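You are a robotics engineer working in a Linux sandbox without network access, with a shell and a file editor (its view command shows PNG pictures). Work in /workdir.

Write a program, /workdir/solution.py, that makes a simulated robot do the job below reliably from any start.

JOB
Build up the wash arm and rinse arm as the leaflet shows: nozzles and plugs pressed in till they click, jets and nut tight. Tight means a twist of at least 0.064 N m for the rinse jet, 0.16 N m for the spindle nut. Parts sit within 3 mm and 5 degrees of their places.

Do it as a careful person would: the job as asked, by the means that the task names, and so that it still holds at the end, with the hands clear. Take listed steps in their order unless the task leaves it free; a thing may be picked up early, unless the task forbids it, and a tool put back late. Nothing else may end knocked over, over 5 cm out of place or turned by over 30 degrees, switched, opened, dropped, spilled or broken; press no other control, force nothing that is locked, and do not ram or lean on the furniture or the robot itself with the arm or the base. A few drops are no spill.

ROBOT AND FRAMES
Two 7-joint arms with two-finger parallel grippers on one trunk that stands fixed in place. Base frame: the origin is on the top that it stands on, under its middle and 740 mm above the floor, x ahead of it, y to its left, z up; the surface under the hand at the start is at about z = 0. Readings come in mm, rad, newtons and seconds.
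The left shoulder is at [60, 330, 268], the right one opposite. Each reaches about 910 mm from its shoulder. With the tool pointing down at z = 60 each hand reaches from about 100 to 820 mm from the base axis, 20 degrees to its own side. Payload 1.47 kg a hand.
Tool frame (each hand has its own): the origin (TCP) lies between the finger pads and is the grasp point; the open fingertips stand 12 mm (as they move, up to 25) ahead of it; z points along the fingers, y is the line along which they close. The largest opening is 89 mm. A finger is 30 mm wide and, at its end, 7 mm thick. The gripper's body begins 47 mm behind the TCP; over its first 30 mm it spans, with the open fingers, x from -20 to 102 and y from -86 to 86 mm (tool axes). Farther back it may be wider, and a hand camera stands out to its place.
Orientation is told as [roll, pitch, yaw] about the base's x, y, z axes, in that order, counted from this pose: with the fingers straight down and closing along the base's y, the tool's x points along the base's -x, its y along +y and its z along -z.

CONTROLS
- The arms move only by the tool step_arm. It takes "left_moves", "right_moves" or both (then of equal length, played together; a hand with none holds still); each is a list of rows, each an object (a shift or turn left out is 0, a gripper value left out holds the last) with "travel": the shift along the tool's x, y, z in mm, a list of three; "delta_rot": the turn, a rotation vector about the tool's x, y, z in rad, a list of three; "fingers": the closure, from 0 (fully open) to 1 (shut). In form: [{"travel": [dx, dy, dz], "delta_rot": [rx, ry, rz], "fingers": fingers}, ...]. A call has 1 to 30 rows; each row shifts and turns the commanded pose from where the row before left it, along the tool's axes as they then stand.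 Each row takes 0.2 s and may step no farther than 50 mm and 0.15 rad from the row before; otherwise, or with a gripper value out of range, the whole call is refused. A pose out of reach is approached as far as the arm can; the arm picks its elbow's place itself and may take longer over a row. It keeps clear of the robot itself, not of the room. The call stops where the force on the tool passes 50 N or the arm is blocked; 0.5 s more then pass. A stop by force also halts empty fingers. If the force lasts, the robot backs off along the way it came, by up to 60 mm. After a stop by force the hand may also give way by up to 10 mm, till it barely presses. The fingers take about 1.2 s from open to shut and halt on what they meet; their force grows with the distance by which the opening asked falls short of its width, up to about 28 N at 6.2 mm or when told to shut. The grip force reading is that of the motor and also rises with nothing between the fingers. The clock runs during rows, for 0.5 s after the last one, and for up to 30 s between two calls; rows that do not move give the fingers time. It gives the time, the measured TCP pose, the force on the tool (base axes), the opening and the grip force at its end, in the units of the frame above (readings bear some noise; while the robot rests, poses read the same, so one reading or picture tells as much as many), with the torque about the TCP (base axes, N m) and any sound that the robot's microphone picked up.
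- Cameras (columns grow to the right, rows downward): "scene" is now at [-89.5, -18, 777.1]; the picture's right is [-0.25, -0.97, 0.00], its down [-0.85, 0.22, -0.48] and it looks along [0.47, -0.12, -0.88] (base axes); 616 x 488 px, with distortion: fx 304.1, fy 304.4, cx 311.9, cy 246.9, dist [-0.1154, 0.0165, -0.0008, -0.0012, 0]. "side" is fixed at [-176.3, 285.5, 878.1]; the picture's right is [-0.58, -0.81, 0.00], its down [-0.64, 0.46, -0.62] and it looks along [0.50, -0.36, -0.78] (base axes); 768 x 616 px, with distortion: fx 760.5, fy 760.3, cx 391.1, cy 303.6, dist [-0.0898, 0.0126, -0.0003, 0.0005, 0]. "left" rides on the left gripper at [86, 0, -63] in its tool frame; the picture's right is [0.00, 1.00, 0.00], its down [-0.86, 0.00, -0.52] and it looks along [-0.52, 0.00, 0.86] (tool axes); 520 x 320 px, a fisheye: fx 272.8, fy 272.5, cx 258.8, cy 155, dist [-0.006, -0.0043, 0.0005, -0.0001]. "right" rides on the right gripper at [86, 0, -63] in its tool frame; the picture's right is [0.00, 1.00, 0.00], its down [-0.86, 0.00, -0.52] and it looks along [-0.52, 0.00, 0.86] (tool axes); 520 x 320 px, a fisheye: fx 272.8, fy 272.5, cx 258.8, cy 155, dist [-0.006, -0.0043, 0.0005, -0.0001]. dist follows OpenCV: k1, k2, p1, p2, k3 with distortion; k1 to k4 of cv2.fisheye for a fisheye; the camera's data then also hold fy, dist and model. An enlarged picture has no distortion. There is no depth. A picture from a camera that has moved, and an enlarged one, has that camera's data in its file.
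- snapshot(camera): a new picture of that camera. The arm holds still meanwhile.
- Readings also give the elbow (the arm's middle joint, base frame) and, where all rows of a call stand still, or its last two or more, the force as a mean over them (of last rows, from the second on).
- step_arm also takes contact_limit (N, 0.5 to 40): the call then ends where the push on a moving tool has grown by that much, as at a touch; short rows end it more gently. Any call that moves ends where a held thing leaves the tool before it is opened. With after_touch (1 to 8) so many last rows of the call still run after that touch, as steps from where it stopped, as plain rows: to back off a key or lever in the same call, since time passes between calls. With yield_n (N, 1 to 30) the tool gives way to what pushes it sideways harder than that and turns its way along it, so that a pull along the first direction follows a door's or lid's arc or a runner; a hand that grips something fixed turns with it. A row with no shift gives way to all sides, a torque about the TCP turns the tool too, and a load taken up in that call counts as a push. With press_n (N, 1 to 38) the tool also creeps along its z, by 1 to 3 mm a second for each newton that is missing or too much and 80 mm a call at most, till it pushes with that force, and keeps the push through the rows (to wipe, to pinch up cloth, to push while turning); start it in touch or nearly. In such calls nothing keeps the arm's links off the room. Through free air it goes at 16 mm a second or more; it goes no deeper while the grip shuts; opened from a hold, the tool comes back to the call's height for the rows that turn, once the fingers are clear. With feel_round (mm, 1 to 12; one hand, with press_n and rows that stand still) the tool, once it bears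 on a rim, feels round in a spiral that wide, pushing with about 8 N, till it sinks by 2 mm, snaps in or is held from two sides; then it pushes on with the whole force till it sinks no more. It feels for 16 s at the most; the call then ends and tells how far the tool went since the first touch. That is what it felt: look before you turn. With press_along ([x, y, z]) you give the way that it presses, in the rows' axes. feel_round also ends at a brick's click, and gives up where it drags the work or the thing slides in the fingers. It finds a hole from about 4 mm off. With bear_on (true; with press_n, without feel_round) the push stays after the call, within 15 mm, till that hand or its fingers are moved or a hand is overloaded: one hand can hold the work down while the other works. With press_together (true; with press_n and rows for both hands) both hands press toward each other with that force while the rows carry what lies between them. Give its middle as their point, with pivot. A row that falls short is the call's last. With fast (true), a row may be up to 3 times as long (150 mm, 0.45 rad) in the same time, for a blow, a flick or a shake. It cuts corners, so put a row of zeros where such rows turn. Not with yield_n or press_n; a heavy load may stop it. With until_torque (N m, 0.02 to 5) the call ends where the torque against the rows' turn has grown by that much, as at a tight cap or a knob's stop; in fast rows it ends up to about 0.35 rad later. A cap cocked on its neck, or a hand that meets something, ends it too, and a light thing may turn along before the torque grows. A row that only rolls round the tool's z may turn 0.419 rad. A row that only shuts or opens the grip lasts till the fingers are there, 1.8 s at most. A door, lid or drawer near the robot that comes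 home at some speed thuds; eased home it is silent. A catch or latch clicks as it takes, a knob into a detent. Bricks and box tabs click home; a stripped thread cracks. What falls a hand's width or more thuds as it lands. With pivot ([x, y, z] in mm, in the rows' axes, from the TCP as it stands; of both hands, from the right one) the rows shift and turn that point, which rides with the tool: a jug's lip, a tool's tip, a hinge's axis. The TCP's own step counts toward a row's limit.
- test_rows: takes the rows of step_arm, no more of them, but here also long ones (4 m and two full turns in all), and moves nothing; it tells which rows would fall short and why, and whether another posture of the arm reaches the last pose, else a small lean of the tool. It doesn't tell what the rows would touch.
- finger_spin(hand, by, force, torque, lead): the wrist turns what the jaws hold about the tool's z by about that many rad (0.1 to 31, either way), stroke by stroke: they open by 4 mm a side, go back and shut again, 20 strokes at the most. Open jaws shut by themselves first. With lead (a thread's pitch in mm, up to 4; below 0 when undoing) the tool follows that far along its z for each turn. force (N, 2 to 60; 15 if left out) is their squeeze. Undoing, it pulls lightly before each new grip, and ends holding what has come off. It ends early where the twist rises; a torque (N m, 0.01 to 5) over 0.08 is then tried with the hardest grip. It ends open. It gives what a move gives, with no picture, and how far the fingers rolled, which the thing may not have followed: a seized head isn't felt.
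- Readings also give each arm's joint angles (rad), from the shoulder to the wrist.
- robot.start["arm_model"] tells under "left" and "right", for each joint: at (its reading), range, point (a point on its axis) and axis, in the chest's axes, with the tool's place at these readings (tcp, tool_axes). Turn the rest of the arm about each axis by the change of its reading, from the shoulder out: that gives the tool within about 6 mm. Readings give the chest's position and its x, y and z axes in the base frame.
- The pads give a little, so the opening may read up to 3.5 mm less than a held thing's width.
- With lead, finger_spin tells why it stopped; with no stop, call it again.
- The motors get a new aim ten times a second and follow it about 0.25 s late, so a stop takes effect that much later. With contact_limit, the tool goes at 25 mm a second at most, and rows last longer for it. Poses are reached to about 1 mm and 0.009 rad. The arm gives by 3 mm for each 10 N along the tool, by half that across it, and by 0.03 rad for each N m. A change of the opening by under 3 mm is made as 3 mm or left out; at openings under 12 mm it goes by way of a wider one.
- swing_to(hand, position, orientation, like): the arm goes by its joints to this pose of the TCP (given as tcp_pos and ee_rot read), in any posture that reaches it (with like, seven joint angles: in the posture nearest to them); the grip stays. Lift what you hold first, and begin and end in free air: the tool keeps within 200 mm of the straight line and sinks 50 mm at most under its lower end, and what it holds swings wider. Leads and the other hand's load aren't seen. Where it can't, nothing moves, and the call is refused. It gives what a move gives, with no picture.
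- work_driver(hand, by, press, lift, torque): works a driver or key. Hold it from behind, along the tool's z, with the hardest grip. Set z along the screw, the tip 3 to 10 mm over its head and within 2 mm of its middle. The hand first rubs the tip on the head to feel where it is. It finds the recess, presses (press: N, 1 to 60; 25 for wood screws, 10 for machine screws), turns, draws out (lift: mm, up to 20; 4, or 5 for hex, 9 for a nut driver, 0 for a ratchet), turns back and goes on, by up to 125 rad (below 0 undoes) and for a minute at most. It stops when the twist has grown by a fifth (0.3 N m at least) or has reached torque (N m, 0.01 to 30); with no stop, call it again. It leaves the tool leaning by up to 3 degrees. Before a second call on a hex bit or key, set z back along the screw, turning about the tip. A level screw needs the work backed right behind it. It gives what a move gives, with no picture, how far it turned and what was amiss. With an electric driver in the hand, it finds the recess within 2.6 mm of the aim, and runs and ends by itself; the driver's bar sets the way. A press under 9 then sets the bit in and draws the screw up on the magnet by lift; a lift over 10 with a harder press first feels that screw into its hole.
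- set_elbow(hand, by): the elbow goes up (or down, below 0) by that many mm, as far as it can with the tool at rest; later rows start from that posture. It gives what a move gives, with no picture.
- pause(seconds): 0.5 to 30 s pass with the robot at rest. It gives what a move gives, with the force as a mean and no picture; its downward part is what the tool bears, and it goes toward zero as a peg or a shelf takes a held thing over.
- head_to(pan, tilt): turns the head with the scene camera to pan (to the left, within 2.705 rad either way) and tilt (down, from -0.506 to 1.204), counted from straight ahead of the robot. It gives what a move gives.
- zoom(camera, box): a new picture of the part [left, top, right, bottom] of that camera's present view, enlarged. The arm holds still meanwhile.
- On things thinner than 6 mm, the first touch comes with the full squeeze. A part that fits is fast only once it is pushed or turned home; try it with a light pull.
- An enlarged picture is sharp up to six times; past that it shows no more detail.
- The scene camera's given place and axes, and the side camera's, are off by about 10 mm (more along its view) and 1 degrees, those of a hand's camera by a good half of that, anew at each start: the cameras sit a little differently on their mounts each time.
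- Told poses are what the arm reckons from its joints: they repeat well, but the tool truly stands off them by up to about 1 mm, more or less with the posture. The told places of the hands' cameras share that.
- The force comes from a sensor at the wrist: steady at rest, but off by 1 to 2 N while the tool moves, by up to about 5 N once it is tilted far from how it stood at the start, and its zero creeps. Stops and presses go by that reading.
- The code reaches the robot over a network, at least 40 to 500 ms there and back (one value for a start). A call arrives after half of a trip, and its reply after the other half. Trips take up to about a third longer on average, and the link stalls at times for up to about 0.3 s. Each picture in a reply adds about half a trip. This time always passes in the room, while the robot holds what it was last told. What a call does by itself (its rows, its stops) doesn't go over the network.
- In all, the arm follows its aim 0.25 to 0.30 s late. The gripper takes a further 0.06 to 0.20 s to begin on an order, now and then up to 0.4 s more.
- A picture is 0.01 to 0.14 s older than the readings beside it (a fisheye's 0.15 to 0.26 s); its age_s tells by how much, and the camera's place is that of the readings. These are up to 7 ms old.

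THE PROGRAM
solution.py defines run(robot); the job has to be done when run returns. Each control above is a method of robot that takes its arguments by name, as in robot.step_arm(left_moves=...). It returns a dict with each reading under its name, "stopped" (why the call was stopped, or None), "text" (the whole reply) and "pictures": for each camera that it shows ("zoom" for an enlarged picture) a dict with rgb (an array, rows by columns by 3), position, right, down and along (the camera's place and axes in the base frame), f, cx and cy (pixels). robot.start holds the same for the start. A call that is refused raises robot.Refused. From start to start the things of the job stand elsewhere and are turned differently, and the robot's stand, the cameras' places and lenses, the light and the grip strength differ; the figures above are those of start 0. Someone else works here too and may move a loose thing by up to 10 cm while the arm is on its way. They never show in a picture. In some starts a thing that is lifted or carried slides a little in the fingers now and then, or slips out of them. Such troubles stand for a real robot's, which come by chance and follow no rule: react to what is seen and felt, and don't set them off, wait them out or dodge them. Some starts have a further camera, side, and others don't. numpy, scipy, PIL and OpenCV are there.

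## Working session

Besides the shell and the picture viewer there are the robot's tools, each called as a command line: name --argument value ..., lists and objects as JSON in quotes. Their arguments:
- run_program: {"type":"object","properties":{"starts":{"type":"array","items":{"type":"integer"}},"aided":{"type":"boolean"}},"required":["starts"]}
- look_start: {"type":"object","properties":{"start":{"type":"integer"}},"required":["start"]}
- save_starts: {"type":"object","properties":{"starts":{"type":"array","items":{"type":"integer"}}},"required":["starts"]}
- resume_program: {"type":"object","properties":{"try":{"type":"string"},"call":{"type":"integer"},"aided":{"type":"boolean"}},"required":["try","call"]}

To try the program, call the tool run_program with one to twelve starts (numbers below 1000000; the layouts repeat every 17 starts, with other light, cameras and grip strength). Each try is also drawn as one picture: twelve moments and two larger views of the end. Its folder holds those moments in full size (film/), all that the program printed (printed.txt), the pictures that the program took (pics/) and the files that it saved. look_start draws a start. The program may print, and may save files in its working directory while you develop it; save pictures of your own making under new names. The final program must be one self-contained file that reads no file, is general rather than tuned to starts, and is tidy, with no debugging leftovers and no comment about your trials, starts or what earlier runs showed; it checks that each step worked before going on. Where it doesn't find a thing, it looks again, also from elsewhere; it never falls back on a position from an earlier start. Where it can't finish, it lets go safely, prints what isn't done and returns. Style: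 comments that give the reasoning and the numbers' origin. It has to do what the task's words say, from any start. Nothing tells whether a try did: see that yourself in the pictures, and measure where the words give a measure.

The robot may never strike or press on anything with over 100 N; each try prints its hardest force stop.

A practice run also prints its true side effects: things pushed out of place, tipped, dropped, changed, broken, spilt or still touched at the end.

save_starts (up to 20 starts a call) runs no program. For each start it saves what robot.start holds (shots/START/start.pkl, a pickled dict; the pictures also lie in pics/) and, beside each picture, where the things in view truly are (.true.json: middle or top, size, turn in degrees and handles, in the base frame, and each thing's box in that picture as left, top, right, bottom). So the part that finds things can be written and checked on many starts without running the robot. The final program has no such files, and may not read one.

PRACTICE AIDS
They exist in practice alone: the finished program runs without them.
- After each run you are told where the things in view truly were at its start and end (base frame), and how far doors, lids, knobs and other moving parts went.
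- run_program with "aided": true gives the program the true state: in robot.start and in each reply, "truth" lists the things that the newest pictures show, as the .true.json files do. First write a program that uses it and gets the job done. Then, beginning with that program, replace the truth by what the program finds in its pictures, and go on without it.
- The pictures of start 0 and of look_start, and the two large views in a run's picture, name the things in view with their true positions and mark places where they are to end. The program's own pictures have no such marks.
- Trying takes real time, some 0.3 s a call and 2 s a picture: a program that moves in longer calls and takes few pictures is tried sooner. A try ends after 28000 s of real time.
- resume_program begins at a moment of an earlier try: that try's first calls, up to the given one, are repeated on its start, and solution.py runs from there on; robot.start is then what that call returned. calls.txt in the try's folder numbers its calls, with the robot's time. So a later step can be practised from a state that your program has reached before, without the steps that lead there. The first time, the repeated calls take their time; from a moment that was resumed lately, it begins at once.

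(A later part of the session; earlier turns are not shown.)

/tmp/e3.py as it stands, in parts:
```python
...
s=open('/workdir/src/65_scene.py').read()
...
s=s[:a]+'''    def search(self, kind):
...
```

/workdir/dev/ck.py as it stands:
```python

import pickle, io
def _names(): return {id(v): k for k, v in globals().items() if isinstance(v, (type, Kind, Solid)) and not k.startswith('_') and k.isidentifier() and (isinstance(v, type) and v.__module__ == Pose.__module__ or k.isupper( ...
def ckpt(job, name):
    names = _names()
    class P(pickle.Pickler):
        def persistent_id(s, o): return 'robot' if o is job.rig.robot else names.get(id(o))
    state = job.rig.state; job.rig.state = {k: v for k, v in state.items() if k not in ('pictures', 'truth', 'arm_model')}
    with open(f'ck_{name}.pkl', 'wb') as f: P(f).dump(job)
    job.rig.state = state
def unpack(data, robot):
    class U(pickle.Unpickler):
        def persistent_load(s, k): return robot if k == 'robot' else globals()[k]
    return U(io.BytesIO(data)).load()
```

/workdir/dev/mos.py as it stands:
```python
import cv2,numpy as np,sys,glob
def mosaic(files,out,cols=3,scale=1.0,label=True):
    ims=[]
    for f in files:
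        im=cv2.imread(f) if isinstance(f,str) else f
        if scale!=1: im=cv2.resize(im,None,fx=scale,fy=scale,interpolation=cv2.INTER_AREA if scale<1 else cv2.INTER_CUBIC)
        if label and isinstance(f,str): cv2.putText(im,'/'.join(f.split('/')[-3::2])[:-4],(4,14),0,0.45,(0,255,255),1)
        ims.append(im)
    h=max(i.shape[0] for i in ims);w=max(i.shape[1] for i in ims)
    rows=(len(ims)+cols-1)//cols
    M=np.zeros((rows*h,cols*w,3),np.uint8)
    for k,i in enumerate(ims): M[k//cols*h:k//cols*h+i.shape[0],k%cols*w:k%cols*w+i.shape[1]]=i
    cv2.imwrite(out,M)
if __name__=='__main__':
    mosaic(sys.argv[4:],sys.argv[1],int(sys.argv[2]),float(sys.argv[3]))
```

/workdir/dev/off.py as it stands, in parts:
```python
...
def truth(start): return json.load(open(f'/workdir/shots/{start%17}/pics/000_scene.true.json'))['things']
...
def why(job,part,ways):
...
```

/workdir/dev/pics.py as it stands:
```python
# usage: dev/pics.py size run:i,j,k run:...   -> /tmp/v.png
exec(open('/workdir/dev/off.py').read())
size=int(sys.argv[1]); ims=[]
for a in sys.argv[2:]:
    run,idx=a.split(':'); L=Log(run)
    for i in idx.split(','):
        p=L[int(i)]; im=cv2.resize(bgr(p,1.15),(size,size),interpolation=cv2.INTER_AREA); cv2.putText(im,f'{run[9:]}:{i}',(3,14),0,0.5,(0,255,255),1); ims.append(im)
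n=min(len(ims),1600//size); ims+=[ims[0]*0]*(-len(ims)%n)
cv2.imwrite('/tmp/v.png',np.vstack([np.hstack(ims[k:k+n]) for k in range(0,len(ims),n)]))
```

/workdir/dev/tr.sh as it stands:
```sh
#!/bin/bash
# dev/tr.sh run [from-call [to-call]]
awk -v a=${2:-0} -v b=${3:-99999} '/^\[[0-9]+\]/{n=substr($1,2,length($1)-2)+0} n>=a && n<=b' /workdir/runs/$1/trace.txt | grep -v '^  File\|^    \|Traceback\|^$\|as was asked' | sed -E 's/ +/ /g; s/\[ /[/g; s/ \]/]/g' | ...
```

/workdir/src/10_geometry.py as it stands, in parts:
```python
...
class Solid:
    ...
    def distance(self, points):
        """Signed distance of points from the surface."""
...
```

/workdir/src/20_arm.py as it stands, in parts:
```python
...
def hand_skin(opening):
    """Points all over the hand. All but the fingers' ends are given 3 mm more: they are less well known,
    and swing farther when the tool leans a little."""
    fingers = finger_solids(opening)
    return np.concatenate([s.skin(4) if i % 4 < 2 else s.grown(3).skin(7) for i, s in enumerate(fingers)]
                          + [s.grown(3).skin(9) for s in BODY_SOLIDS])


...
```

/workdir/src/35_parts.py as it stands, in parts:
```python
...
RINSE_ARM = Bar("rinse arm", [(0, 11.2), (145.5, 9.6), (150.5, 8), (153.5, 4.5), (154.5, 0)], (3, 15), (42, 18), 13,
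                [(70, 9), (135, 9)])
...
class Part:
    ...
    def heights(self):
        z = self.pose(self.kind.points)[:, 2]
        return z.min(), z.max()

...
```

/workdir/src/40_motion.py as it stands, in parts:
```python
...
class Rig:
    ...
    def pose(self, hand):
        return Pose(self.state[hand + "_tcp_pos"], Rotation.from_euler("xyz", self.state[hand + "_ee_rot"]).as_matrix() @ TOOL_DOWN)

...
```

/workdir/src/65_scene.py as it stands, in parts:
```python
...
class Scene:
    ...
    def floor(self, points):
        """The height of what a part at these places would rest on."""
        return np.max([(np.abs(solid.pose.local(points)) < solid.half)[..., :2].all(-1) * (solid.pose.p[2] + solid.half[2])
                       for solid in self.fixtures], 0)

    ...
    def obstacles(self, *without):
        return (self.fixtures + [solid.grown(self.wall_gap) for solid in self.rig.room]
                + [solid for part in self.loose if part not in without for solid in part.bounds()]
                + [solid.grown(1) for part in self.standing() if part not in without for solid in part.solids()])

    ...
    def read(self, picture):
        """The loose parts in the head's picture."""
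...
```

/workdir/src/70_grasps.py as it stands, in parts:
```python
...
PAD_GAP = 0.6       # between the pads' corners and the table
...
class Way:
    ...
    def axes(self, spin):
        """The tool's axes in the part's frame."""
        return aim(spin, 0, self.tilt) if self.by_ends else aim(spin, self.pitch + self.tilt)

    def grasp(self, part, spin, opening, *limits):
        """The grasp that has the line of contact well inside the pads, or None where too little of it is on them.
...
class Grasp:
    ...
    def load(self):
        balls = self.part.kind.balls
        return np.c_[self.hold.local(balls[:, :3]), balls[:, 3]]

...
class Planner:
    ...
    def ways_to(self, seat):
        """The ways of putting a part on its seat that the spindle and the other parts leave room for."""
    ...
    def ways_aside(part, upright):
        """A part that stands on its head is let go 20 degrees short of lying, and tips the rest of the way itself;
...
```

```bash
cd /workdir; python3 - <<'E'
import pickle,numpy as np
np.set_printoptions(precision=2,suppress=True,linewidth=190)
def show(run,a,b):
    M=pickle.load(open(f'/workdir/runs/{run}/moves.pkl','rb'))
    for n,c,arg,r,t in M:
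        if a<=n<=b and 'right_tcp_pos' in r:
            rows=arg.get('right_moves',[])
            roll=sum(x.get('delta_rot',[0,0,0])[2] for x in rows)
            print(n,c,'roll %.2f'%roll,r['right_tcp_pos'],r['right_ee_rot'],'F',r['right_contact_force'],'T',r['right_torque'],'w',r['right_gripper_width'],'| L',r['left_tcp_pos'],r['left_contact_force'],r['left_torque'],r['left_gripper_width'])
show('031_start3',682,693); print(); show('031_start1',709,722); print(); show('031_start8',797,811)
E
grep -n "^68[6-9] \|^69[01] " runs/031_start3/calls.txt | cut -c1-250
```

```text
682 step_arm roll 0.00 [438.7, 0.9, 164.1] [0.0, -0.002, 2.381] F [0.1, 0.4, -0.7] T [-0.08, 0.01, 0.0] w 20.3 | L [233.5, 0.3, 132.7] [-0.6, 0.4, -0.5] [-0.06, -0.09, 0.0] 19.3
683 step_arm roll 0.00 [438.4, 0.6, 154.4] [0.0, -0.002, 2.381] F [-0.1, 0.1, -0.1] T [-0.04, -0.01, 0.0] w 20.3 | L [233.4, 0.4, 132.7] [-0.6, 0.5, -0.2] [-0.02, -0.06, 0.05] 19.3
684 step_arm roll -0.00 [438.5, 0.4, 154.3] [-0.002, -0.004, 2.381] F [0.6, 0.6, 4.0] T [-0.08, 0.1, -0.01] w 20.3 | L [233.5, 0.3, 132.9] [-0.5, 0.5, 0.1] [0.03, -0.02, 0.03] 19.3
685 step_arm roll 0.00 [438.4, 0.3, 154.3] [-0.002, -0.002, 2.381] F [0.2, 0.2, 4.2] T [-0.1, 0.06, -0.02] w 20.3 | L [233.5, 1.0, 133.0] [-1.0, -0.9, 1.8] [-0.05, -0.09, -0.12] 19.3
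686 step_arm roll 0.00 [438.4, 0.3, 154.4] [-0.002, -0.002, 2.381] F [0.1, 0.2, 4.4] T [-0.09, 0.03, 0.01] w 20.3 | L [233.5, 0.9, 132.9] [-0.9, -0.5, 2.4] [-0.04, -0.1, -0.1] 19.3
687 step_arm roll -2.00 [438.2, -0.5, 152.2] [-0.002, 0.002, -1.903] F [0.2, 0.0, 2.2] T [-0.1, 0.04, -0.17] w 20.9 | L [233.5, 0.5, 132.6] [-1.3, -1.0, 1.9] [-0.07, -0.17, 0.02] 19.3
688 step_arm roll 0.00 [438.0, -0.4, 152.2] [0.0, 0.001, -1.899] F [0.2, 0.1, 2.3] T [-0.08, 0.03, -0.02] w 20.9 | L [233.3, 0.1, 132.6] [1.9, 0.8, 1.9] [-0.04, -0.19, 0.09] 19.3
690 step_arm roll 0.00 [438.2, 0.1, 151.6] [0.007, 0.001, -1.897] F [4.0, 3.9, -8.0] T [-0.05, -0.39, 0.02] w 20.3 | L [233.0, 0.2, 132.2] [-1.0, 1.7, -0.7] [0.07, -0.21, -0.06] 19.3
691 step_arm roll 0.00 [438.3, 0.1, 151.6] [0.004, 0.0, -1.903] F [1.1, 1.4, -3.5] T [-0.05, -0.11, -0.01] w 20.3 | L [233.0, 0.1, 132.6] [-1.6, 0.8, -0.2] [0.01, -0.25, 0.04] 19.3
692 step_arm roll 0.00 [438.4, 0.2, 151.7] [0.004, 0.002, -1.901] F [-0.1, 0.5, -0.7] T [-0.09, -0.02, 0.0] w 33.1 | L [233.1, -0.0, 132.4] [-1.2, 0.2, -0.7] [-0.01, -0.04, 0.01] 19.3
693 step_arm roll 0.00 [438.3, -0.5, 172.2] [0.004, 0.002, -1.901] F [0.0, 0.4, -0.7] T [-0.08, -0.02, 0.0] w 33.1 | L [233.1, -0.0, 132.4] [-1.1, 0.2, -0.8] [-0.02, -0.04, 0.0] 19.3

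709 step_arm roll 0.00 [390.1, 49.5, 163.6] [0.001, 0.002, 2.103] F [1.9, 0.6, -0.7] T [-0.1, 0.28, 0.0] w 20.8 | L [187.2, 50.2, 133.1] [-0.6, 0.5, 0.6] [-0.12, -0.15, 0.0] 19.2
710 step_arm roll 0.00 [390.4, 50.5, 155.8] [0.001, 0.002, 2.103] F [1.6, 0.7, 0.2] T [-0.05, 0.27, 0.0] w 20.8 | L [187.2, 50.1, 133.1] [-0.7, 0.3, 0.5] [-0.08, -0.13, -0.02] 19.2
711 step_arm roll -0.00 [390.1, 50.2, 155.6] [0.0, -0.002, 2.105] F [0.6, 2.3, 2.6] T [-0.01, 0.17, 0.0] w 20.8 | L [187.2, 50.2, 133.3] [-1.1, 0.9, 1.3] [-0.09, -0.13, -0.07] 19.2
712 step_arm roll -0.00 [389.6, 50.0, 153.5] [-0.002, 0.0, 2.103] F [3.7, 4.0, 1.0] T [-0.08, 0.21, 0.0] w 20.8 | L [186.8, 50.9, 132.6] [-1.7, 0.2, 1.5] [-0.07, -0.26, -0.25] 19.2
713 step_arm roll -0.00 [389.6, 50.2, 153.4] [0.0, 0.0, 2.103] F [3.5, 1.9, 2.9] T [-0.08, 0.35, 0.02] w 20.8 | L [186.8, 50.7, 133.0] [1.9, -0.7, 0.7] [-0.03, -0.14, -0.21] 19.2
714 step_arm roll 0.00 [389.8, 50.5, 153.2] [0.002, 0.0, 2.105] F [1.6, 0.9, 3.9] T [-0.08, 0.36, 0.02] w 20.8 | L [187.1, 50.4, 133.2] [-0.2, -0.5, 1.4] [-0.06, -0.09, -0.1] 19.2
715 step_arm roll -2.50 [390.1, 50.1, 151.0] [-0.003, -0.002, -1.681] F [2.4, -0.4, 0.9] T [-0.04, 0.25, -0.19] w 20.8 | L [186.9, 50.3, 133.0] [-1.2, -1.0, 1.0] [-0.13, -0.14, 0.07] 19.2
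716 step_arm roll 0.00 [390.2, 50.2, 150.9] [-0.003, -0.002, -1.679] F [2.2, 0.2, 3.1] T [0.03, 0.38, -0.01] w 20.8 | L [186.9, 49.5, 133.2] [-0.7, 1.3, 1.1] [-0.14, -0.04, 0.16] 19.2
717 step_arm roll 0.00 [390.2, 50.2, 151.0] [-0.003, -0.004, -1.681] F [1.4, 0.1, 3.6] T [-0.03, 0.28, -0.14] w 20.8 | L [187.0, 50.3, 133.0] [-0.8, -0.5, 2.0] [-0.11, -0.12, 0.07] 19.2
718 step_arm roll 0.00 [390.2, 50.0, 150.9] [-0.003, -0.002, -1.681] F [2.2, 1.8, 2.9] T [0.03, 0.34, -0.15] w 20.8 | L [187.0, 50.3, 133.2] [-0.5, 0.0, 1.2] [-0.06, -0.12, 0.03] 19.2
719 step_arm roll 3.25 [390.4, 50.5, 150.3] [0.003, 0.002, 1.358] F [3.0, 3.5, 1.4] T [0.03, 0.41, 0.01] w 20.8 | L [187.0, 50.4, 132.9] [-0.8, 0.7, -0.1] [-0.02, -0.2, -0.16] 19.2
720 step_arm roll 0.00 [390.3, 50.3, 150.6] [0.002, 0.002, 1.358] F [4.8, 5.9, -4.7] T [0.07, 0.23, -0.01] w 20.8 | L [186.9, 50.6, 132.5] [-1.4, 1.2, -1.1] [0.01, -0.32, -0.21] 19.2
721 step_arm roll 0.00 [390.4, 50.5, 150.3] [0.005, 0.004, 1.358] F [3.2, 3.1, 1.7] T [0.06, 0.46, 0.0] w 20.8 | L [187.0, 50.3, 133.1] [-1.4, 0.8, 0.1] [-0.03, -0.19, -0.14] 19.2
722 finger_spin roll 0.00 [390.1, 50.6, 147.2] [0.015, -0.005, 2.377] F [1.9, 0.5, -0.3] T [-0.08, 0.29, 0.0] w 31.3 | L [187.1, 50.2, 133.0] [-0.8, 0.0, 0.2] [-0.09, -0.15, -0.05] 19.2

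797 step_arm roll 0.00 [235.8, 4.8, 154.7] [-0.002, -0.002, -0.414] F [0.6, 0.5, 0.9] T [-0.04, 0.03, -0.01] w 20.5 | L [471.1, -3.6, 133.4] [-0.4, -1.5, -1.0] [0.16, -0.11, 0.04] 20.2
798 step_arm roll 0.00 [235.6, 4.3, 154.5] [0.002, -0.002, -0.414] F [1.5, 1.6, 3.2] T [-0.07, 0.02, -0.01] w 20.5 | L [471.0, -3.7, 133.5] [-0.2, -0.5, 2.4] [0.24, -0.09, 0.07] 20.2
799 step_arm roll 0.00 [235.6, 4.3, 154.2] [0.0, -0.002, -0.412] F [-0.9, 0.9, 5.1] T [-0.06, 0.03, 0.01] w 20.5 | L [471.0, -3.6, 133.7] [1.2, -1.2, 4.5] [0.24, -0.01, 0.08] 20.2
800 step_arm roll -0.00 [235.6, 4.4, 154.2] [0.002, -0.002, -0.414] F [1.5, 1.1, 5.7] T [-0.06, 0.07, -0.03] w 20.5 | L [471.3, -3.9, 133.7] [-0.9, -0.2, 5.4] [0.28, -0.06, 0.02] 20.2
801 step_arm roll 0.00 [235.6, 4.3, 154.3] [0.0, -0.002, -0.412] F [-0.4, 0.9, 4.4] T [-0.06, 0.05, 0.01] w 20.5 | L [471.3, -3.6, 133.7] [1.3, -1.4, 4.4] [0.27, -0.01, 0.08] 20.2
802 step_arm roll -0.00 [235.8, 4.3, 154.4] [0.0, 0.0, -0.412] F [-0.2, 1.0, 4.5] T [-0.07, 0.1, -0.01] w 20.5 | L [471.4, -3.6, 133.6] [0.2, -1.6, 4.6] [0.26, 0.04, 0.11] 20.2
803 step_arm roll -0.00 [235.8, 4.8, 154.5] [0.0, 0.0, -0.414] F [1.7, 0.5, 3.8] T [-0.03, 0.09, -0.02] w 20.5 | L [471.4, -4.1, 133.5] [-0.6, -0.1, 5.4] [0.24, 0.03, -0.04] 20.2
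804 step_arm roll 3.25 [234.6, 4.8, 153.8] [0.002, 0.005, 2.625] F [0.0, 2.0, 4.2] T [-0.17, 0.1, 0.01] w 20.5 | L [471.6, -4.0, 133.5] [-0.3, -0.5, 5.1] [0.33, 0.05, 0.06] 20.2
805 step_arm roll -0.00 [234.6, 5.4, 154.6] [0.005, 0.002, 2.621] F [0.6, 0.1, -0.4] T [-0.14, 0.2, -0.02] w 20.5 | L [471.3, -4.2, 133.1] [1.3, -1.0, 1.7] [0.2, 0.17, -0.08] 20.2
806 step_arm roll 0.00 [234.9, 5.5, 154.7] [0.005, 0.002, 2.623] F [-1.9, 0.3, 0.1] T [-0.13, 0.19, 0.0] w 20.5 | L [471.5, -4.0, 133.0] [1.9, -1.2, 1.9] [0.25, 0.18, -0.07] 20.2
807 step_arm roll -0.00 [234.5, 5.5, 154.2] [0.002, 0.005, 2.621] F [3.2, 0.4, 0.8] T [-0.09, 0.1, -0.02] w 20.5 | L [471.2, -4.2, 133.3] [-0.9, -0.5, 2.3] [0.24, -0.01, -0.04] 20.2
808 step_arm roll 0.00 [234.9, 5.4, 154.6] [0.003, 0.004, 2.623] F [-1.8, 0.8, 1.1] T [-0.15, 0.17, 0.0] w 20.5 | L [471.5, -4.1, 133.1] [0.9, -1.1, 1.6] [0.22, 0.08, -0.04] 20.2
809 step_arm roll 0.00 [235.1, 5.3, 157.9] [0.005, 0.002, 2.623] F [0.0, 0.7, -2.6] T [-0.16, 0.23, -0.02] w 20.5 | L [471.1, -3.6, 131.8] [1.4, -1.1, -1.0] [0.28, 0.26, -0.01] 20.2
810 step_arm roll 0.00 [234.8, 5.7, 155.6] [0.002, 0.007, 2.623] F [-0.5, 0.6, 1.9] T [-0.12, 0.01, 0.0] w 20.5 | L [471.1, -3.9, 132.3] [0.3, -0.4, -0.4] [0.2, -0.09, -0.05] 20.2
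811 finger_spin roll 0.00 [234.8, 4.7, 151.8] [0.005, 0.005, -2.792] F [0.8, 1.0, -0.1] T [-0.14, 0.11, 0.0] w 31.0 | L [471.1, -3.9, 132.4] [0.1, -0.4, -0.5] [0.1, 0.01, 0.0] 20.2
686:686 1012.6 s step_arm
687:687 1014.0 s step_arm
688:688 1014.9 s step_arm
689:689 1016.4 s step_arm
690:690 1017.8 s step_arm
691:691 1019.0 s step_arm
```

```bash
cd /workdir; W=170 dev/tr.sh 031_start7 381 516 | grep -v "survey"; grep -h "spin " runs/031_start*/trace.txt | cut -c1-100
```

```text
[381] refit wash[320.3 0.2 69.] t0 a90 s0.84 by [-0.11 0.15 -0.5] [-0.29 -1.36 -0.39] 0.74 pic 80
[381] ===== bearing bush t 636 real 693 cpu 47 None
[389] inspect [245.51 -135.66 34.49] [bush[247.2 -130.4 34.3] t0 a0 s0.93]
[389] take right bush[247.2 -130.4 34.3] t0 a0 s0.93 lean 0.0 (0, 0, 38) spot [0. 0. 21.36] 50 1.85
[393] refit bush[247.2 -130.4 34.3] t0 a0 s0.93 by [0.15 0.34 0.] [-0.02 -0.14 -0.05] 0.96 pic 83
[396] touched False False 0.43 [0.03 0.24 0.43]
[398] grip 37.1 38 28.1 [-0.44 0.15 -0.14]
[403] in hand [-0.4 0.04 0.6] [0.07 -0.36 -0.] 0.98 w 37.1 pic 84
[403] refit manifold[320.3 0.2 -0.] t0 a-0 s0.80 by [-0.18 0.69 0.] [0.01 -0.02 0.02] 0.93 pic 84
[404] lower 109.3 -> 92.4 False [0.39 -0.26 92.44] [0.12 -0.01 0.31]
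[405] lower 92.4 -> 79.4 False [0.49 -0.26 80.24] [-0.08 -0.01 0.01]
[407] centre [3.54 -2.06]
[410] centre [3.66 -2.02]
[413] lower 80.4 -> 4.5 True [-0.11 0.14 71.74] [0.12 0.29 0.11]
[414] bear 4.1 [319.5 0.1 177.7] [1.45 0.74 0.45]
[415] bear 4.4 [319.3 -0.1 176.3] [0.72 2.71 2.3]
[416] lower 68.4 -> 4.5 True [-1.01 -0.86 62.74] [1.92 3.79 -2.99]
[417] bear 4 [318.9 0.5 170.] [0.41 1.85 1.63]
[418] bear 5.6 [319.2 0.6 168.7] [2. 3.44 1.33]
[419] bear 5.3 [319.1 0.5 166.1] [0.98 1.14 1.18]
[420] lower 58.2 -> 4.5 True [-1.11 -0.16 48.44] [1.32 1.09 -0.89]
[421] bear 4 [318.9 0.6 156.3] [2.12 1.7 2.2]
[422] bear 6.2 [319.4 0.6 154.3] [1.06 2.44 1.98]
[423] bear 6.0 [319.1 0.7 152.5] [2.12 2.48 2.53]
[424] bear 0 [319.6 1.3 152.9] [0.06 -0.87 -0.38]
[425] lower 45.0 -> 4.5 True [-0.21 0.54 45.14] [0.42 -0.51 0.01]
[426] bear 4.0 [319.3 0.3 150.3] [0.01 0.65 0.]
[427] bear 4.0 [319.3 0.6 148.7] [2.19 2.53 0.37]
[428] lower 40.8 -> 4.5 True [-0.91 -0.46 37.54] [0.82 1.29 -1.09]
[429] bear 4 [319.2 0.6 144.9] [1.99 2.32 2.03]
[430] bear 6.0 [319.2 0.4 143.1] [2.33 2.42 2.26]
[431] bear 6.3 [319.4 0.5 140.7] [0.69 2.72 1.75]
[432] lower 32.8 -> 4.5 True [-0.71 -0.36 26.94] [1.52 3.09 -1.49]
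[433] bear 4 [319.2 0.8 134.3] [2.36 1.41 1.29]
[434] bear 5.3 [319.3 0.5 132.7] [0.62 2.89 1.91]
[435] bear 5.9 [319.1 0.7 130.2] [0.49 1.72 0.57]
[436] lower 22.3 -> 4.5 True [-0.71 0.04 19.24] [0.62 0.89 0.71]
[437] bear 4.7 [319.2 0.7 127.1] [1.37 1.37 3.55]
[438] bear 7.6 [319.3 0.8 124.6] [2.13 2.25 2.55]
[439] bear 6.6 [319.1 0.9 122.8] [2.21 2.18 2.78]
[440] bear 0 [319.8 1.3 123.2] [-0.38 -0.17 -0.11]
[441] lower 15.3 -> 4.5 True [-0.21 0.44 15.24] [-0.48 -0.41 -0.19]
[442] bear 4 [319.2 0.7 121.] [0.64 1.27 0.32]
[443] bear 4.3 [319. 0.9 118.8] [0.29 1.39 0.89]
[443] TROUBLE bearing bush Trouble("the bearing bush doesn't go down the spindle") None
[445] put down at [435.36 -89.74 34.5]
[448] in hand [-0.09 0.34 1.27] [-0.04 -1.96 -0.] 0.9 w 36.8 pic 85
[449] lower 49.9 -> 8 False [-0.06 -0.06 8.94] [-0.11 -0.08 0.21]
[450] lower 8.9 -> -6 True [0.24 -0.16 1.64] [-0.01 -0.08 0.81]
[455] refit bush[435.4 -89.7 34.5] t0 a-15 s0.93 by [1.94 -0.32 -0.] [-0.03 0.03 -1.17] 0.95 pic 86
[463] refit manifold[320.1 0.9 -0.] t0 a-0 s0.80? by [-0.4 -8.52 -0.02] [-0.18 -0.19 -0.4] 0.61 pic -1
[463] swing wash[320.1 0.9 69.] t0 a90 s0.84 -1.7784368932832753 0.8413918191920609
[463] in recovery: NoWay('neither hand has a view of this place')
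[472] refit manifold[320.1 0.9 -0.] t0 a-0 s0.80 by [-0.38 -8.59 -0.02] [-0.2 -0.2 -0.39] 0.6 pic -1
[472] swing wash[320.1 0.9 69.] t0 a88 s0.84 -0.3370736478148259 0.8417434477013321
[484] on seat? [4.47 3.96 0.94] bush[324.6 4.8 87.4] t2 a-1 s0.23? 0.1668668 pic 99
[486] take right bush[437.3 -90.1 34.5] t0 a-16 s0.93 lean 0.0 (0, 0, 38) spot [0. 0. 21.36] 50 1.35
[489] refit bush[437.3 -90.1 34.5] t0 a-16 s0.93 by [-0.24 -0.06 0.] [-0.05 -0.01 -0.01] 0.95 pic 101
[491] touched False False 0.14 [0.53 0.5 0.14]
[493] grip 38.1 38 27.6 [0.19 0.66 0.11]
[498] in hand [-0.59 0.29 0.58] [0.02 -0.56 0.] 0.96 w 38.1 pic 102
[498] refit manifold[320.1 0.9 -0.] t0 a-0 s0.80 by [-0.59 -0.68 0.] [-0. 0. -0.12] 0.9 pic 102
[500] lower 109.7 -> 92.4 False [-0.26 1. 91.94] [0.01 -0.19 0.16]
[502] lower 92.3 -> 79.4 False [-0.06 -0.2 79.34] [-0.09 -0.09 -0.04]
[504] centre [3.54 -2.51]
[508] centre [2.59 -2.89]
[510] lower 79.4 -> 4.5 False [0.34 0.3 4.94] [-0.09 -0.19 -0.04]
[511] lower 4.9 -> -5 True [0.04 0.3 0.74] [0.01 -0.19 0.56]
[516] refit bush[319.6 0.2 86.5] t0 a-30 s0.93 by [0.12 0.67 0.41] [0.95 0.83 0.09] 0.82 pic 103
[516] ===== wash nozzle at +140 mm t 863 real 1086 cpu 70 None
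[722]    STOP finger_spin the twist at the wrist rose to the torque asked for
[722]    spin 14.835 7 [-0.31  1.04 -3.75] to go 0.6192733304369176
[783]    STOP finger_spin the twist at the wrist rose to the torque asked for
[783]    spin 14.015 8 [-1.05  3.84  3.72] to go -11.084312156804002
[865]    spin 15.708 6 [-0.53 -0.77  2.21] to go 26.515041996297857
[866]    spin 15.708 6 [-0.53 -0.27 -0.79] to go 26.515041996297857
[867]    STOP finger_spin the twist at the wrist rose to the torque asked for
[867]    spin 3.019 5 [-0.63 -0.17 -1.29] to go 26.515041996297857
[894]    STOP finger_spin the twist at the wrist rose to the torque asked for
[894]    spin 14.975 7 [-0.1  -0.82 -0.78] to go 1.4918665880187456
[970]    STOP finger_spin the twist at the wrist rose to the torque asked for
[970]    spin 10.28 6 [-1.16  1.16 -5.61] to go 2.349454084349386
[1049]    spin 16.406 6 [-1.38 -0.68  3.41] to go 26.042546461197862
[1050]    spin 15.882 6 [-1.98 -0.58 -0.19] to go 26.042546461197862
[1051]    STOP finger_spin the twist at the wrist rose to the torque asked for
[1051]    spin 2.182 4 [-1.78 -0.88  0.01] to go 26.042546461197862
[738]    STOP finger_spin the twist at the wrist rose to the torque asked for
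[738]    spin 15.499 8 [-0.42  0.49 -1.05] to go 3.662327830213796
[811]    STOP finger_spin the twist at the wrist rose to the torque asked for
[811]    spin 15.394 8 [-1.43  0.86  1.22] to go 7.999395880924975
[891]    spin 15.708 6 [-3.29 -0.09  4.21] to go 26.515041996297857
[892]    spin 15.708 6 [-2.19  0.31  0.21] to go 26.515041996297857
[893]    STOP finger_spin the twist at the wrist rose to the torque asked for
[893]    spin 3.142 4 [-2.89  0.81 -0.49] to go 26.515041996297857
```

```bash
cd /workdir; W=230 dev/tr.sh 031_start1 188 262; echo; W=230 dev/tr.sh 031_start1 567 670 | head -24
```

```text
[188] refit thrust[319.6 50.3 52.] t0 a-30 s0.80 by [0.36 0.19 -0.63] [0.18 0.07 0.17] 0.92 pic 36
[188] ===== wash arm t 292 real 303 cpu 18 None
[195] inspect [340.58 -74.7 16.] [spacer[340.4 -74.2 15.9] t0 a-0 s0.79]
[195] take right spacer[340.4 -74.2 15.9] t0 a-0 s0.79 lean 0.0 (0, 0, 28) spot [0. 0. 18.] 40 0.82
[199] refit spacer[340.4 -74.2 15.9] t0 a-0 s0.79 by [0. 0. 0.] [0. 0. 0.] 0.0 pic 39
[199] TROUBLE wash arm Trouble("the spacer sleeve isn't where it should be") None
[209] refit manifold[319.6 50.3 0.] t0 a0 s0.83? by [0.89 0.19 0.] [-0.09 -0.46 0.02] 0.87 pic -1
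[209] survey manifold[319.6 50.3 0.] t0 a0 s0.83? [wash[443.6 150.1 32.3] t1 a90 s0.95?, rinse[129.8 13.6 14.5] t1 a82 s0.88?, spacer[263.7 -31.4 16.] t0 a0 s0.93?, nozzle[194.6 237.4 18.4] t90 a-155 s0.92?, jet[291.6 -306.1 11.] 
[209] in recovery: NoWay('neither hand has a view of this place')
[218] refit manifold[319.6 50.3 0.] t0 a0 s0.83 by [0.88 0.19 0.] [-0.1 -0.46 0.01] 0.88 pic -1
[218] survey manifold[319.6 50.3 0.] t0 a0 s0.83 [wash[443.7 150.1 32.2] t1 a90 s0.95?, rinse[130. 13.6 13.9] t1 a82 s0.88?, spacer[263.7 -31.5 16.] t0 a0 s0.93?, nozzle[194.7 237.3 18.4] t90 a-156 s0.91?, nozzle[223.1 333.8 18.4]
[224] on seat? [0.79 -1.54 76.68] wash[320.4 48.8 145.7] t6 a92 s0.19? True pic 52
[232] inspect [263.66 -31.46 16.] [spacer[263.8 -31.5 16.] t0 a0 s0.95]
[232] take right spacer[263.8 -31.5 16.] t0 a0 s0.95 lean 0.0 (0, 0, 28) spot [0. 0. 18.] 40 0.9
[235] refit spacer[263.8 -31.5 16.] t0 a0 s0.95 by [0.41 0.22 -0.01] [0.04 -0. 0.32] 0.93 pic 56
[237] touched False False 0.63 [0.48 -0.04 0.63]
[239] grip 27.9 28 27.7 [0.93 -0.34 0.07]
[241] put down at [405.85 -114.46 16.]
[244] in hand [-0.6 0.16 1.06] [-0.01 1.72 -0.] 0.87 w 27.9 pic 57
[247] lower 59.6 -> 8 False [-0.15 -0.64 7.9] [-0.03 0.06 -0.03]
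[249] lower 8.2 -> -6 True [-0.15 0.16 0.7] [0.17 -0.34 0.27]
[254] refit spacer[405.8 -114.5 16.] t0 a-89 s0.95 by [-0.48 0. -0.01] [-0. -0.02 1.07] 0.97 pic 58

[567] refit spacer[320.6 51.2 99.] t0 a-90 s0.95 by [-0.7 -0.1 -0.48] [0.93 0.59 -0.48] 0.85 pic 89
[567] ===== rinse arm t 874 real 1370 cpu 52 None
[574] refit rinse[130. 13.6 13.9] t1 a82 s0.88? by [1.45 -0.72 -0.48] [-0.58 -10.2 0.42] 0.71 pic 90
[574] blocker of rinse[131.4 12.9 13.4] t11 a83 s0.71 : None
[582] refit manifold[320.6 51.2 0.] t0 a0 s0.83 by [-0.93 -0.69 -0.] [0.05 -0.09 -0.01] 0.82 pic -1
[582] swing wash[319.5 49.6 69.2] t0 a90 s0.86 0.4556509258080419 0.8899038190895493
[582] survey manifold[320.6 51.2 0.] t0 a0 s0.83 [rinse[129.5 13.5 14.1] t1 a82 s0.87?, nozzle[194.6 237.4 18.4] t90 a-156 s0.91?, nozzle[223.1 333.7 18.4] t90 a-117 s0.91?, top[370.1 -207.1 12.] t0 a-0 s0.87?, jet[218.8 -332.7 11
[588] refit rinse[129.5 13.5 14.1] t1 a82 s0.87? by [1.88 -0.53 -0.72] [-0.57 -10.48 0.23] 0.76 pic 98
[588] blocker of rinse[131.4 13. 13.4] t12 a83 s0.76 : None
[588] TROUBLE rinse arm Trouble('no rinse arm is to be had') None
[597] refit manifold[320.6 51.2 0.] t0 a0 s0.83? by [-0.93 -0.67 -0.] [0.04 -0.09 -0.03] 0.83 pic -1
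[597] swing wash[319.5 49.6 69.2] t0 a90 s0.86 0.44566304103256343 0.8945647292152883
[597] survey manifold[320.6 51.2 0.] t0 a0 s0.83? [rinse[129.5 13.5 14.] t1 a82 s0.87?, nozzle[194.6 237.3 18.4] t90 a-155 s0.93?, top[370.1 -207.1 12.] t0 a-0 s0.87?, nozzle[223.2 333.8 18.4] t90 a-117 s0.86?, nut[472.9 -210.3 26
[597] in recovery: NoWay('neither hand has a view of this place')
[606] refit manifold[320.6 51.2 0.] t0 a0 s0.83 by [-0.92 -0.67 -0.] [0.05 -0.09 -0.01] 0.83 pic -1
[606] swing wash[319.5 49.6 69.2] t0 a90 s0.86 0.48918755274171444 0.8923030576832518
[606] survey manifold[320.6 51.2 0.] t0 a0 s0.83 [rinse[129.5 13.5 14.2] t1 a82 s0.86?, nozzle[194.6 237.2 18.4] t90 a-155 s0.91?, nozzle[223.1 333.8 18.4] t90 a-117 s0.89?, top[370.1 -207.1 12.] t0 a-0 s0.86?, jet[218.8 -332.7 11
[612] on seat? [-0.73 0.89 -0.13] rinse[319.9 52.1 115.9] t4 a1 s0.14? True pic 112
[624] refit rinse[129.5 13.5 14.2] t1 a82 s0.86? by [2.1 -0.73 -0.91] [0.33 -1.96 0.26] 0.63 pic 114
[624] take left rinse[131.6 12.8 13.3] t3 a83 s0.63 lean 47.0 (-48, 0, 42) spot [-10.5 0. 19.92] 54 4.23
[630] refit rinse[131.6 12.8 13.3] t3 a83 s0.63 by [1.13 -0.4 0.06] [0.72 0.09 -0.29] 0.62 pic 116
[634] touched False False -0.72 [0.32 -0.23 -0.39]
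[636] grip 43.1 42 26.9 [0.08 0.87 1.43]
[643] in hand [0.47 0.12 0.78] [0.02 -1.86 -0.] 0.33 w 41.9 pic 117
```

```bash
cd /workdir; cat > /tmp/a.py <<'E'
exec(open('/workdir/dev/off.py').read())
def say(*a): print(*a)
job=load('031_start1','t588'); S=job.scene; P=job.planner
part=[p for p in S.loose if p.kind is RINSE_ARM][0]; print(part, part.pose.R)
print([t for t in truth(1) if 'rinse' in t['name']])
seat=[s for s in job.seats if s.kind is RINSE_ARM][0]
ways=P.ways_to(seat); print([w.pitch for w in ways])
why(job,part,ways)
why(job,part,P.ways_aside(part,True))
solids,tall=S.obstacles(part),S.tall(part)
for way in P.ways_aside(part,True):
  for spin in (0,180):
    tool=part.pose.R@way.axes(spin); down=-tool[2]
    height = part.pose(way.middle)[2] - max(part.heights()[0], S.floor(part.pose.p)) - PAD_GAP
    out=[]
    for lift in (0,2,4,6,8):
        g=way.grasp(part,spin,way.width+12,(down,height-lift))
        if not g: out.append('-'); continue
        sk=g.tool()(hand_skin(g.opening)); d=[s.distance(sk).min() for s in solids]; k=int(np.argmin(d))
        out.append('%d:%.1f'%(k,d[k]))
    print(way.pitch,spin,'lean %.0f roll %.0f'%(np.degrees(np.arccos(-tool[2,2])),np.degrees(np.arcsin(abs(tool[2,1])))),out)
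print([(i,s.pose.p.round(),s.half.round()) for i,s in enumerate(solids[:16])])
E
python3 /tmp/a.py; python3 dev/pics.py 520 031_start1:90,116,117
```

```text
rinse[131.4  13.   13.4] t12 a83 s0.76 [[ 0.12 -0.97 -0.2 ]
 [ 0.99  0.13  0.  ]
 [ 0.02 -0.2   0.98]]
[{'name': 'rinse arm', 'centre': [132.0, 13.0, 14.0], 'size': [306.0, 42.0, 18.0], 'yaw': 83.0, 'tilt': 10, 'foot_top_z': [-2.0, 30.0], 'box': [247, 276, 384, 311]}]
[0, -15, 15, -30, 30, 34, -40, -48, -56, -60]
geometric 3 [(-48, 0, 48), (-56, 0, 55), (-60, 0, 59)]
left 62 60 best clear 11 [ 1.75 -0.12 -0.51  2.98  2.84  0.55  2.9 ] hover [ -4.32   0.56 141.56] entry inf
left 83 65 best clear 3 [ 2.38 -0.95 -1.95  2.95  2.92  0.47  1.67] hover [ -4.32   0.56 141.56] entry inf
left 89 72 best clear -2 [ 2.27 -1.13 -2.07  2.93  2.86  0.41  1.46] hover [ -4.32   0.56 141.56] entry inf
right 60 49 best clear 9 [ 0.58  1.05  1.09  1.8  -0.73  1.8  -2.44] hover [ -4.32   0.56 141.56] entry inf
right 60 52 best clear -1 [-2.48 -1.15 -2.09  1.64 -0.7   1.95 -2.44] hover [ -4.32   0.56 141.56] entry inf
right 61 56 best clear -7 [-2.53 -1.42 -1.86  1.52 -0.85  2.18 -2.28] hover [ -4.32   0.56 141.56] entry inf
geometric 3 [(-48, 0, 48), (-56, 0, 55), (-60, 0, 59)]
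left 62 60 best clear 11 [ 1.75 -0.12 -0.51  2.98  2.84  0.55  2.9 ] hover [ -4.32   0.56 141.56] entry inf
left 83 65 best clear 3 [ 2.38 -0.95 -1.95  2.95  2.92  0.47  1.67] hover [ -4.32   0.56 141.56] entry inf
left 89 72 best clear -2 [ 2.27 -1.13 -2.07  2.93  2.86  0.41  1.46] hover [ -4.32   0.56 141.56] entry inf
right 60 49 best clear 9 [ 0.58  1.05  1.09  1.8  -0.73  1.8  -2.44] hover [ -4.32   0.56 141.56] entry inf
right 60 52 best clear -1 [-2.48 -1.15 -2.09  1.64 -0.7   1.95 -2.44] hover [ -4.32   0.56 141.56] entry inf
right 61 56 best clear -7 [-2.53 -1.42 -1.86  1.52 -0.85  2.18 -2.28] hover [ -4.32   0.56 141.56] entry inf
0 0 lean 12 roll 11 ['9:-15.9', '9:-15.0', '9:-15.4', '9:-15.8', '-']
0 180 lean 12 roll 11 ['9:-15.9', '9:-15.0', '9:-15.4', '9:-15.8', '-']
-15 0 lean 18 roll 11 ['8:-13.3', '8:-13.3', '8:-13.7', '8:-14.0', '-']
-15 180 lean 20 roll 11 ['9:-18.7', '9:-17.7', '9:-18.1', '9:-18.5', '-']
15 0 lean 20 roll 11 ['9:-18.7', '9:-17.7', '9:-18.1', '9:-18.5', '-']
15 180 lean 18 roll 11 ['8:-12.6', '8:-13.8', '8:-13.9', '8:-13.9', '-']
-30 0 lean 31 roll 11 ['8:-8.9', '8:-9.4', '8:-9.3', '8:-8.7', '-']
-30 180 lean 33 roll 11 ['9:-18.0', '9:-18.3', '9:-18.7', '9:-18.2', '-']
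30 0 lean 33 roll 11 ['9:-18.0', '9:-18.3', '9:-18.7', '9:-18.2', '-']
30 180 lean 31 roll 11 ['8:-5.4', '8:-6.0', '8:-5.9', '8:-5.3', '-']
34 0 lean 37 roll 11 ['9:-17.0', '9:-17.4', '9:-17.7', '9:-18.0', '-']
34 180 lean 34 roll 11 ['8:-3.2', '8:-2.7', '8:-2.4', '8:-2.7', '-']
-40 0 lean 40 roll 11 ['8:1.0', '8:1.1', '8:1.9', '8:1.6', '-']
-40 180 lean 43 roll 11 ['9:-14.1', '9:-14.4', '9:-14.8', '9:-15.1', '-']
-48 0 lean 48 roll 11 ['7:1.2', '7:3.3', '8:3.8', '8:3.9', '-']
-48 180 lean 50 roll 11 ['9:-11.1', '9:-11.5', '9:-11.9', '-', '-']
-56 0 lean 55 roll 11 ['7:1.0', '7:3.1', '7:5.0', '-', '-']
-56 180 lean 58 roll 11 ['9:-9.0', '9:-9.4', '9:-9.8', '-', '-']
-60 0 lean 59 roll 11 ['7:1.0', '7:3.0', '7:5.2', '-', '-']
-60 180 lean 62 roll 11 ['9:-8.1', '9:-8.5', '9:-8.9', '-', '-']
[(0, array([315., 298.,  14.]), array([75., 72.,  6.])), (1, array([ 289., -226.,   14.]), array([48., 46.,  6.])), (2, array([191.,  70.,  12.]), array([31.,  5.,  4.])), (3, array([ 191., -130.,   12.]), array([31.,  5.,  4.])), (4, array([442., 269.,  12.]), array([31.,  5.,  4.])), (5, array([443.,  33.,  12.]), array([31.,  5.,  4.])), (6, array([321.,  50.,   4.]), array([170., 340.,   4.])), (7, array([ 321., -250.,  -50.]), array([ 900., 1200.,   50.])), (8, array([-40.,   0., 115.]), array([126.,  33.,  14.])), (9, array([ 0.,  0., 53.]), array([57., 57., 58.])), (10, array([-98.,   0., 380.]), array([128.,  55., 385.])), (11, array([-140.,    0.,  825.]), array([125., 115., 130.])), (12, array([ 19., 800., 950.]), array([1205.,  155., 1055.])), (13, array([ 981., -248.,  950.]), array([ 245., 1205., 1055.])), (14, array([672.,  51.,  85.]), array([105., 230., 165.])), (15, array([  272., -1015.,   200.]), array([355., 440., 205.]))]
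```

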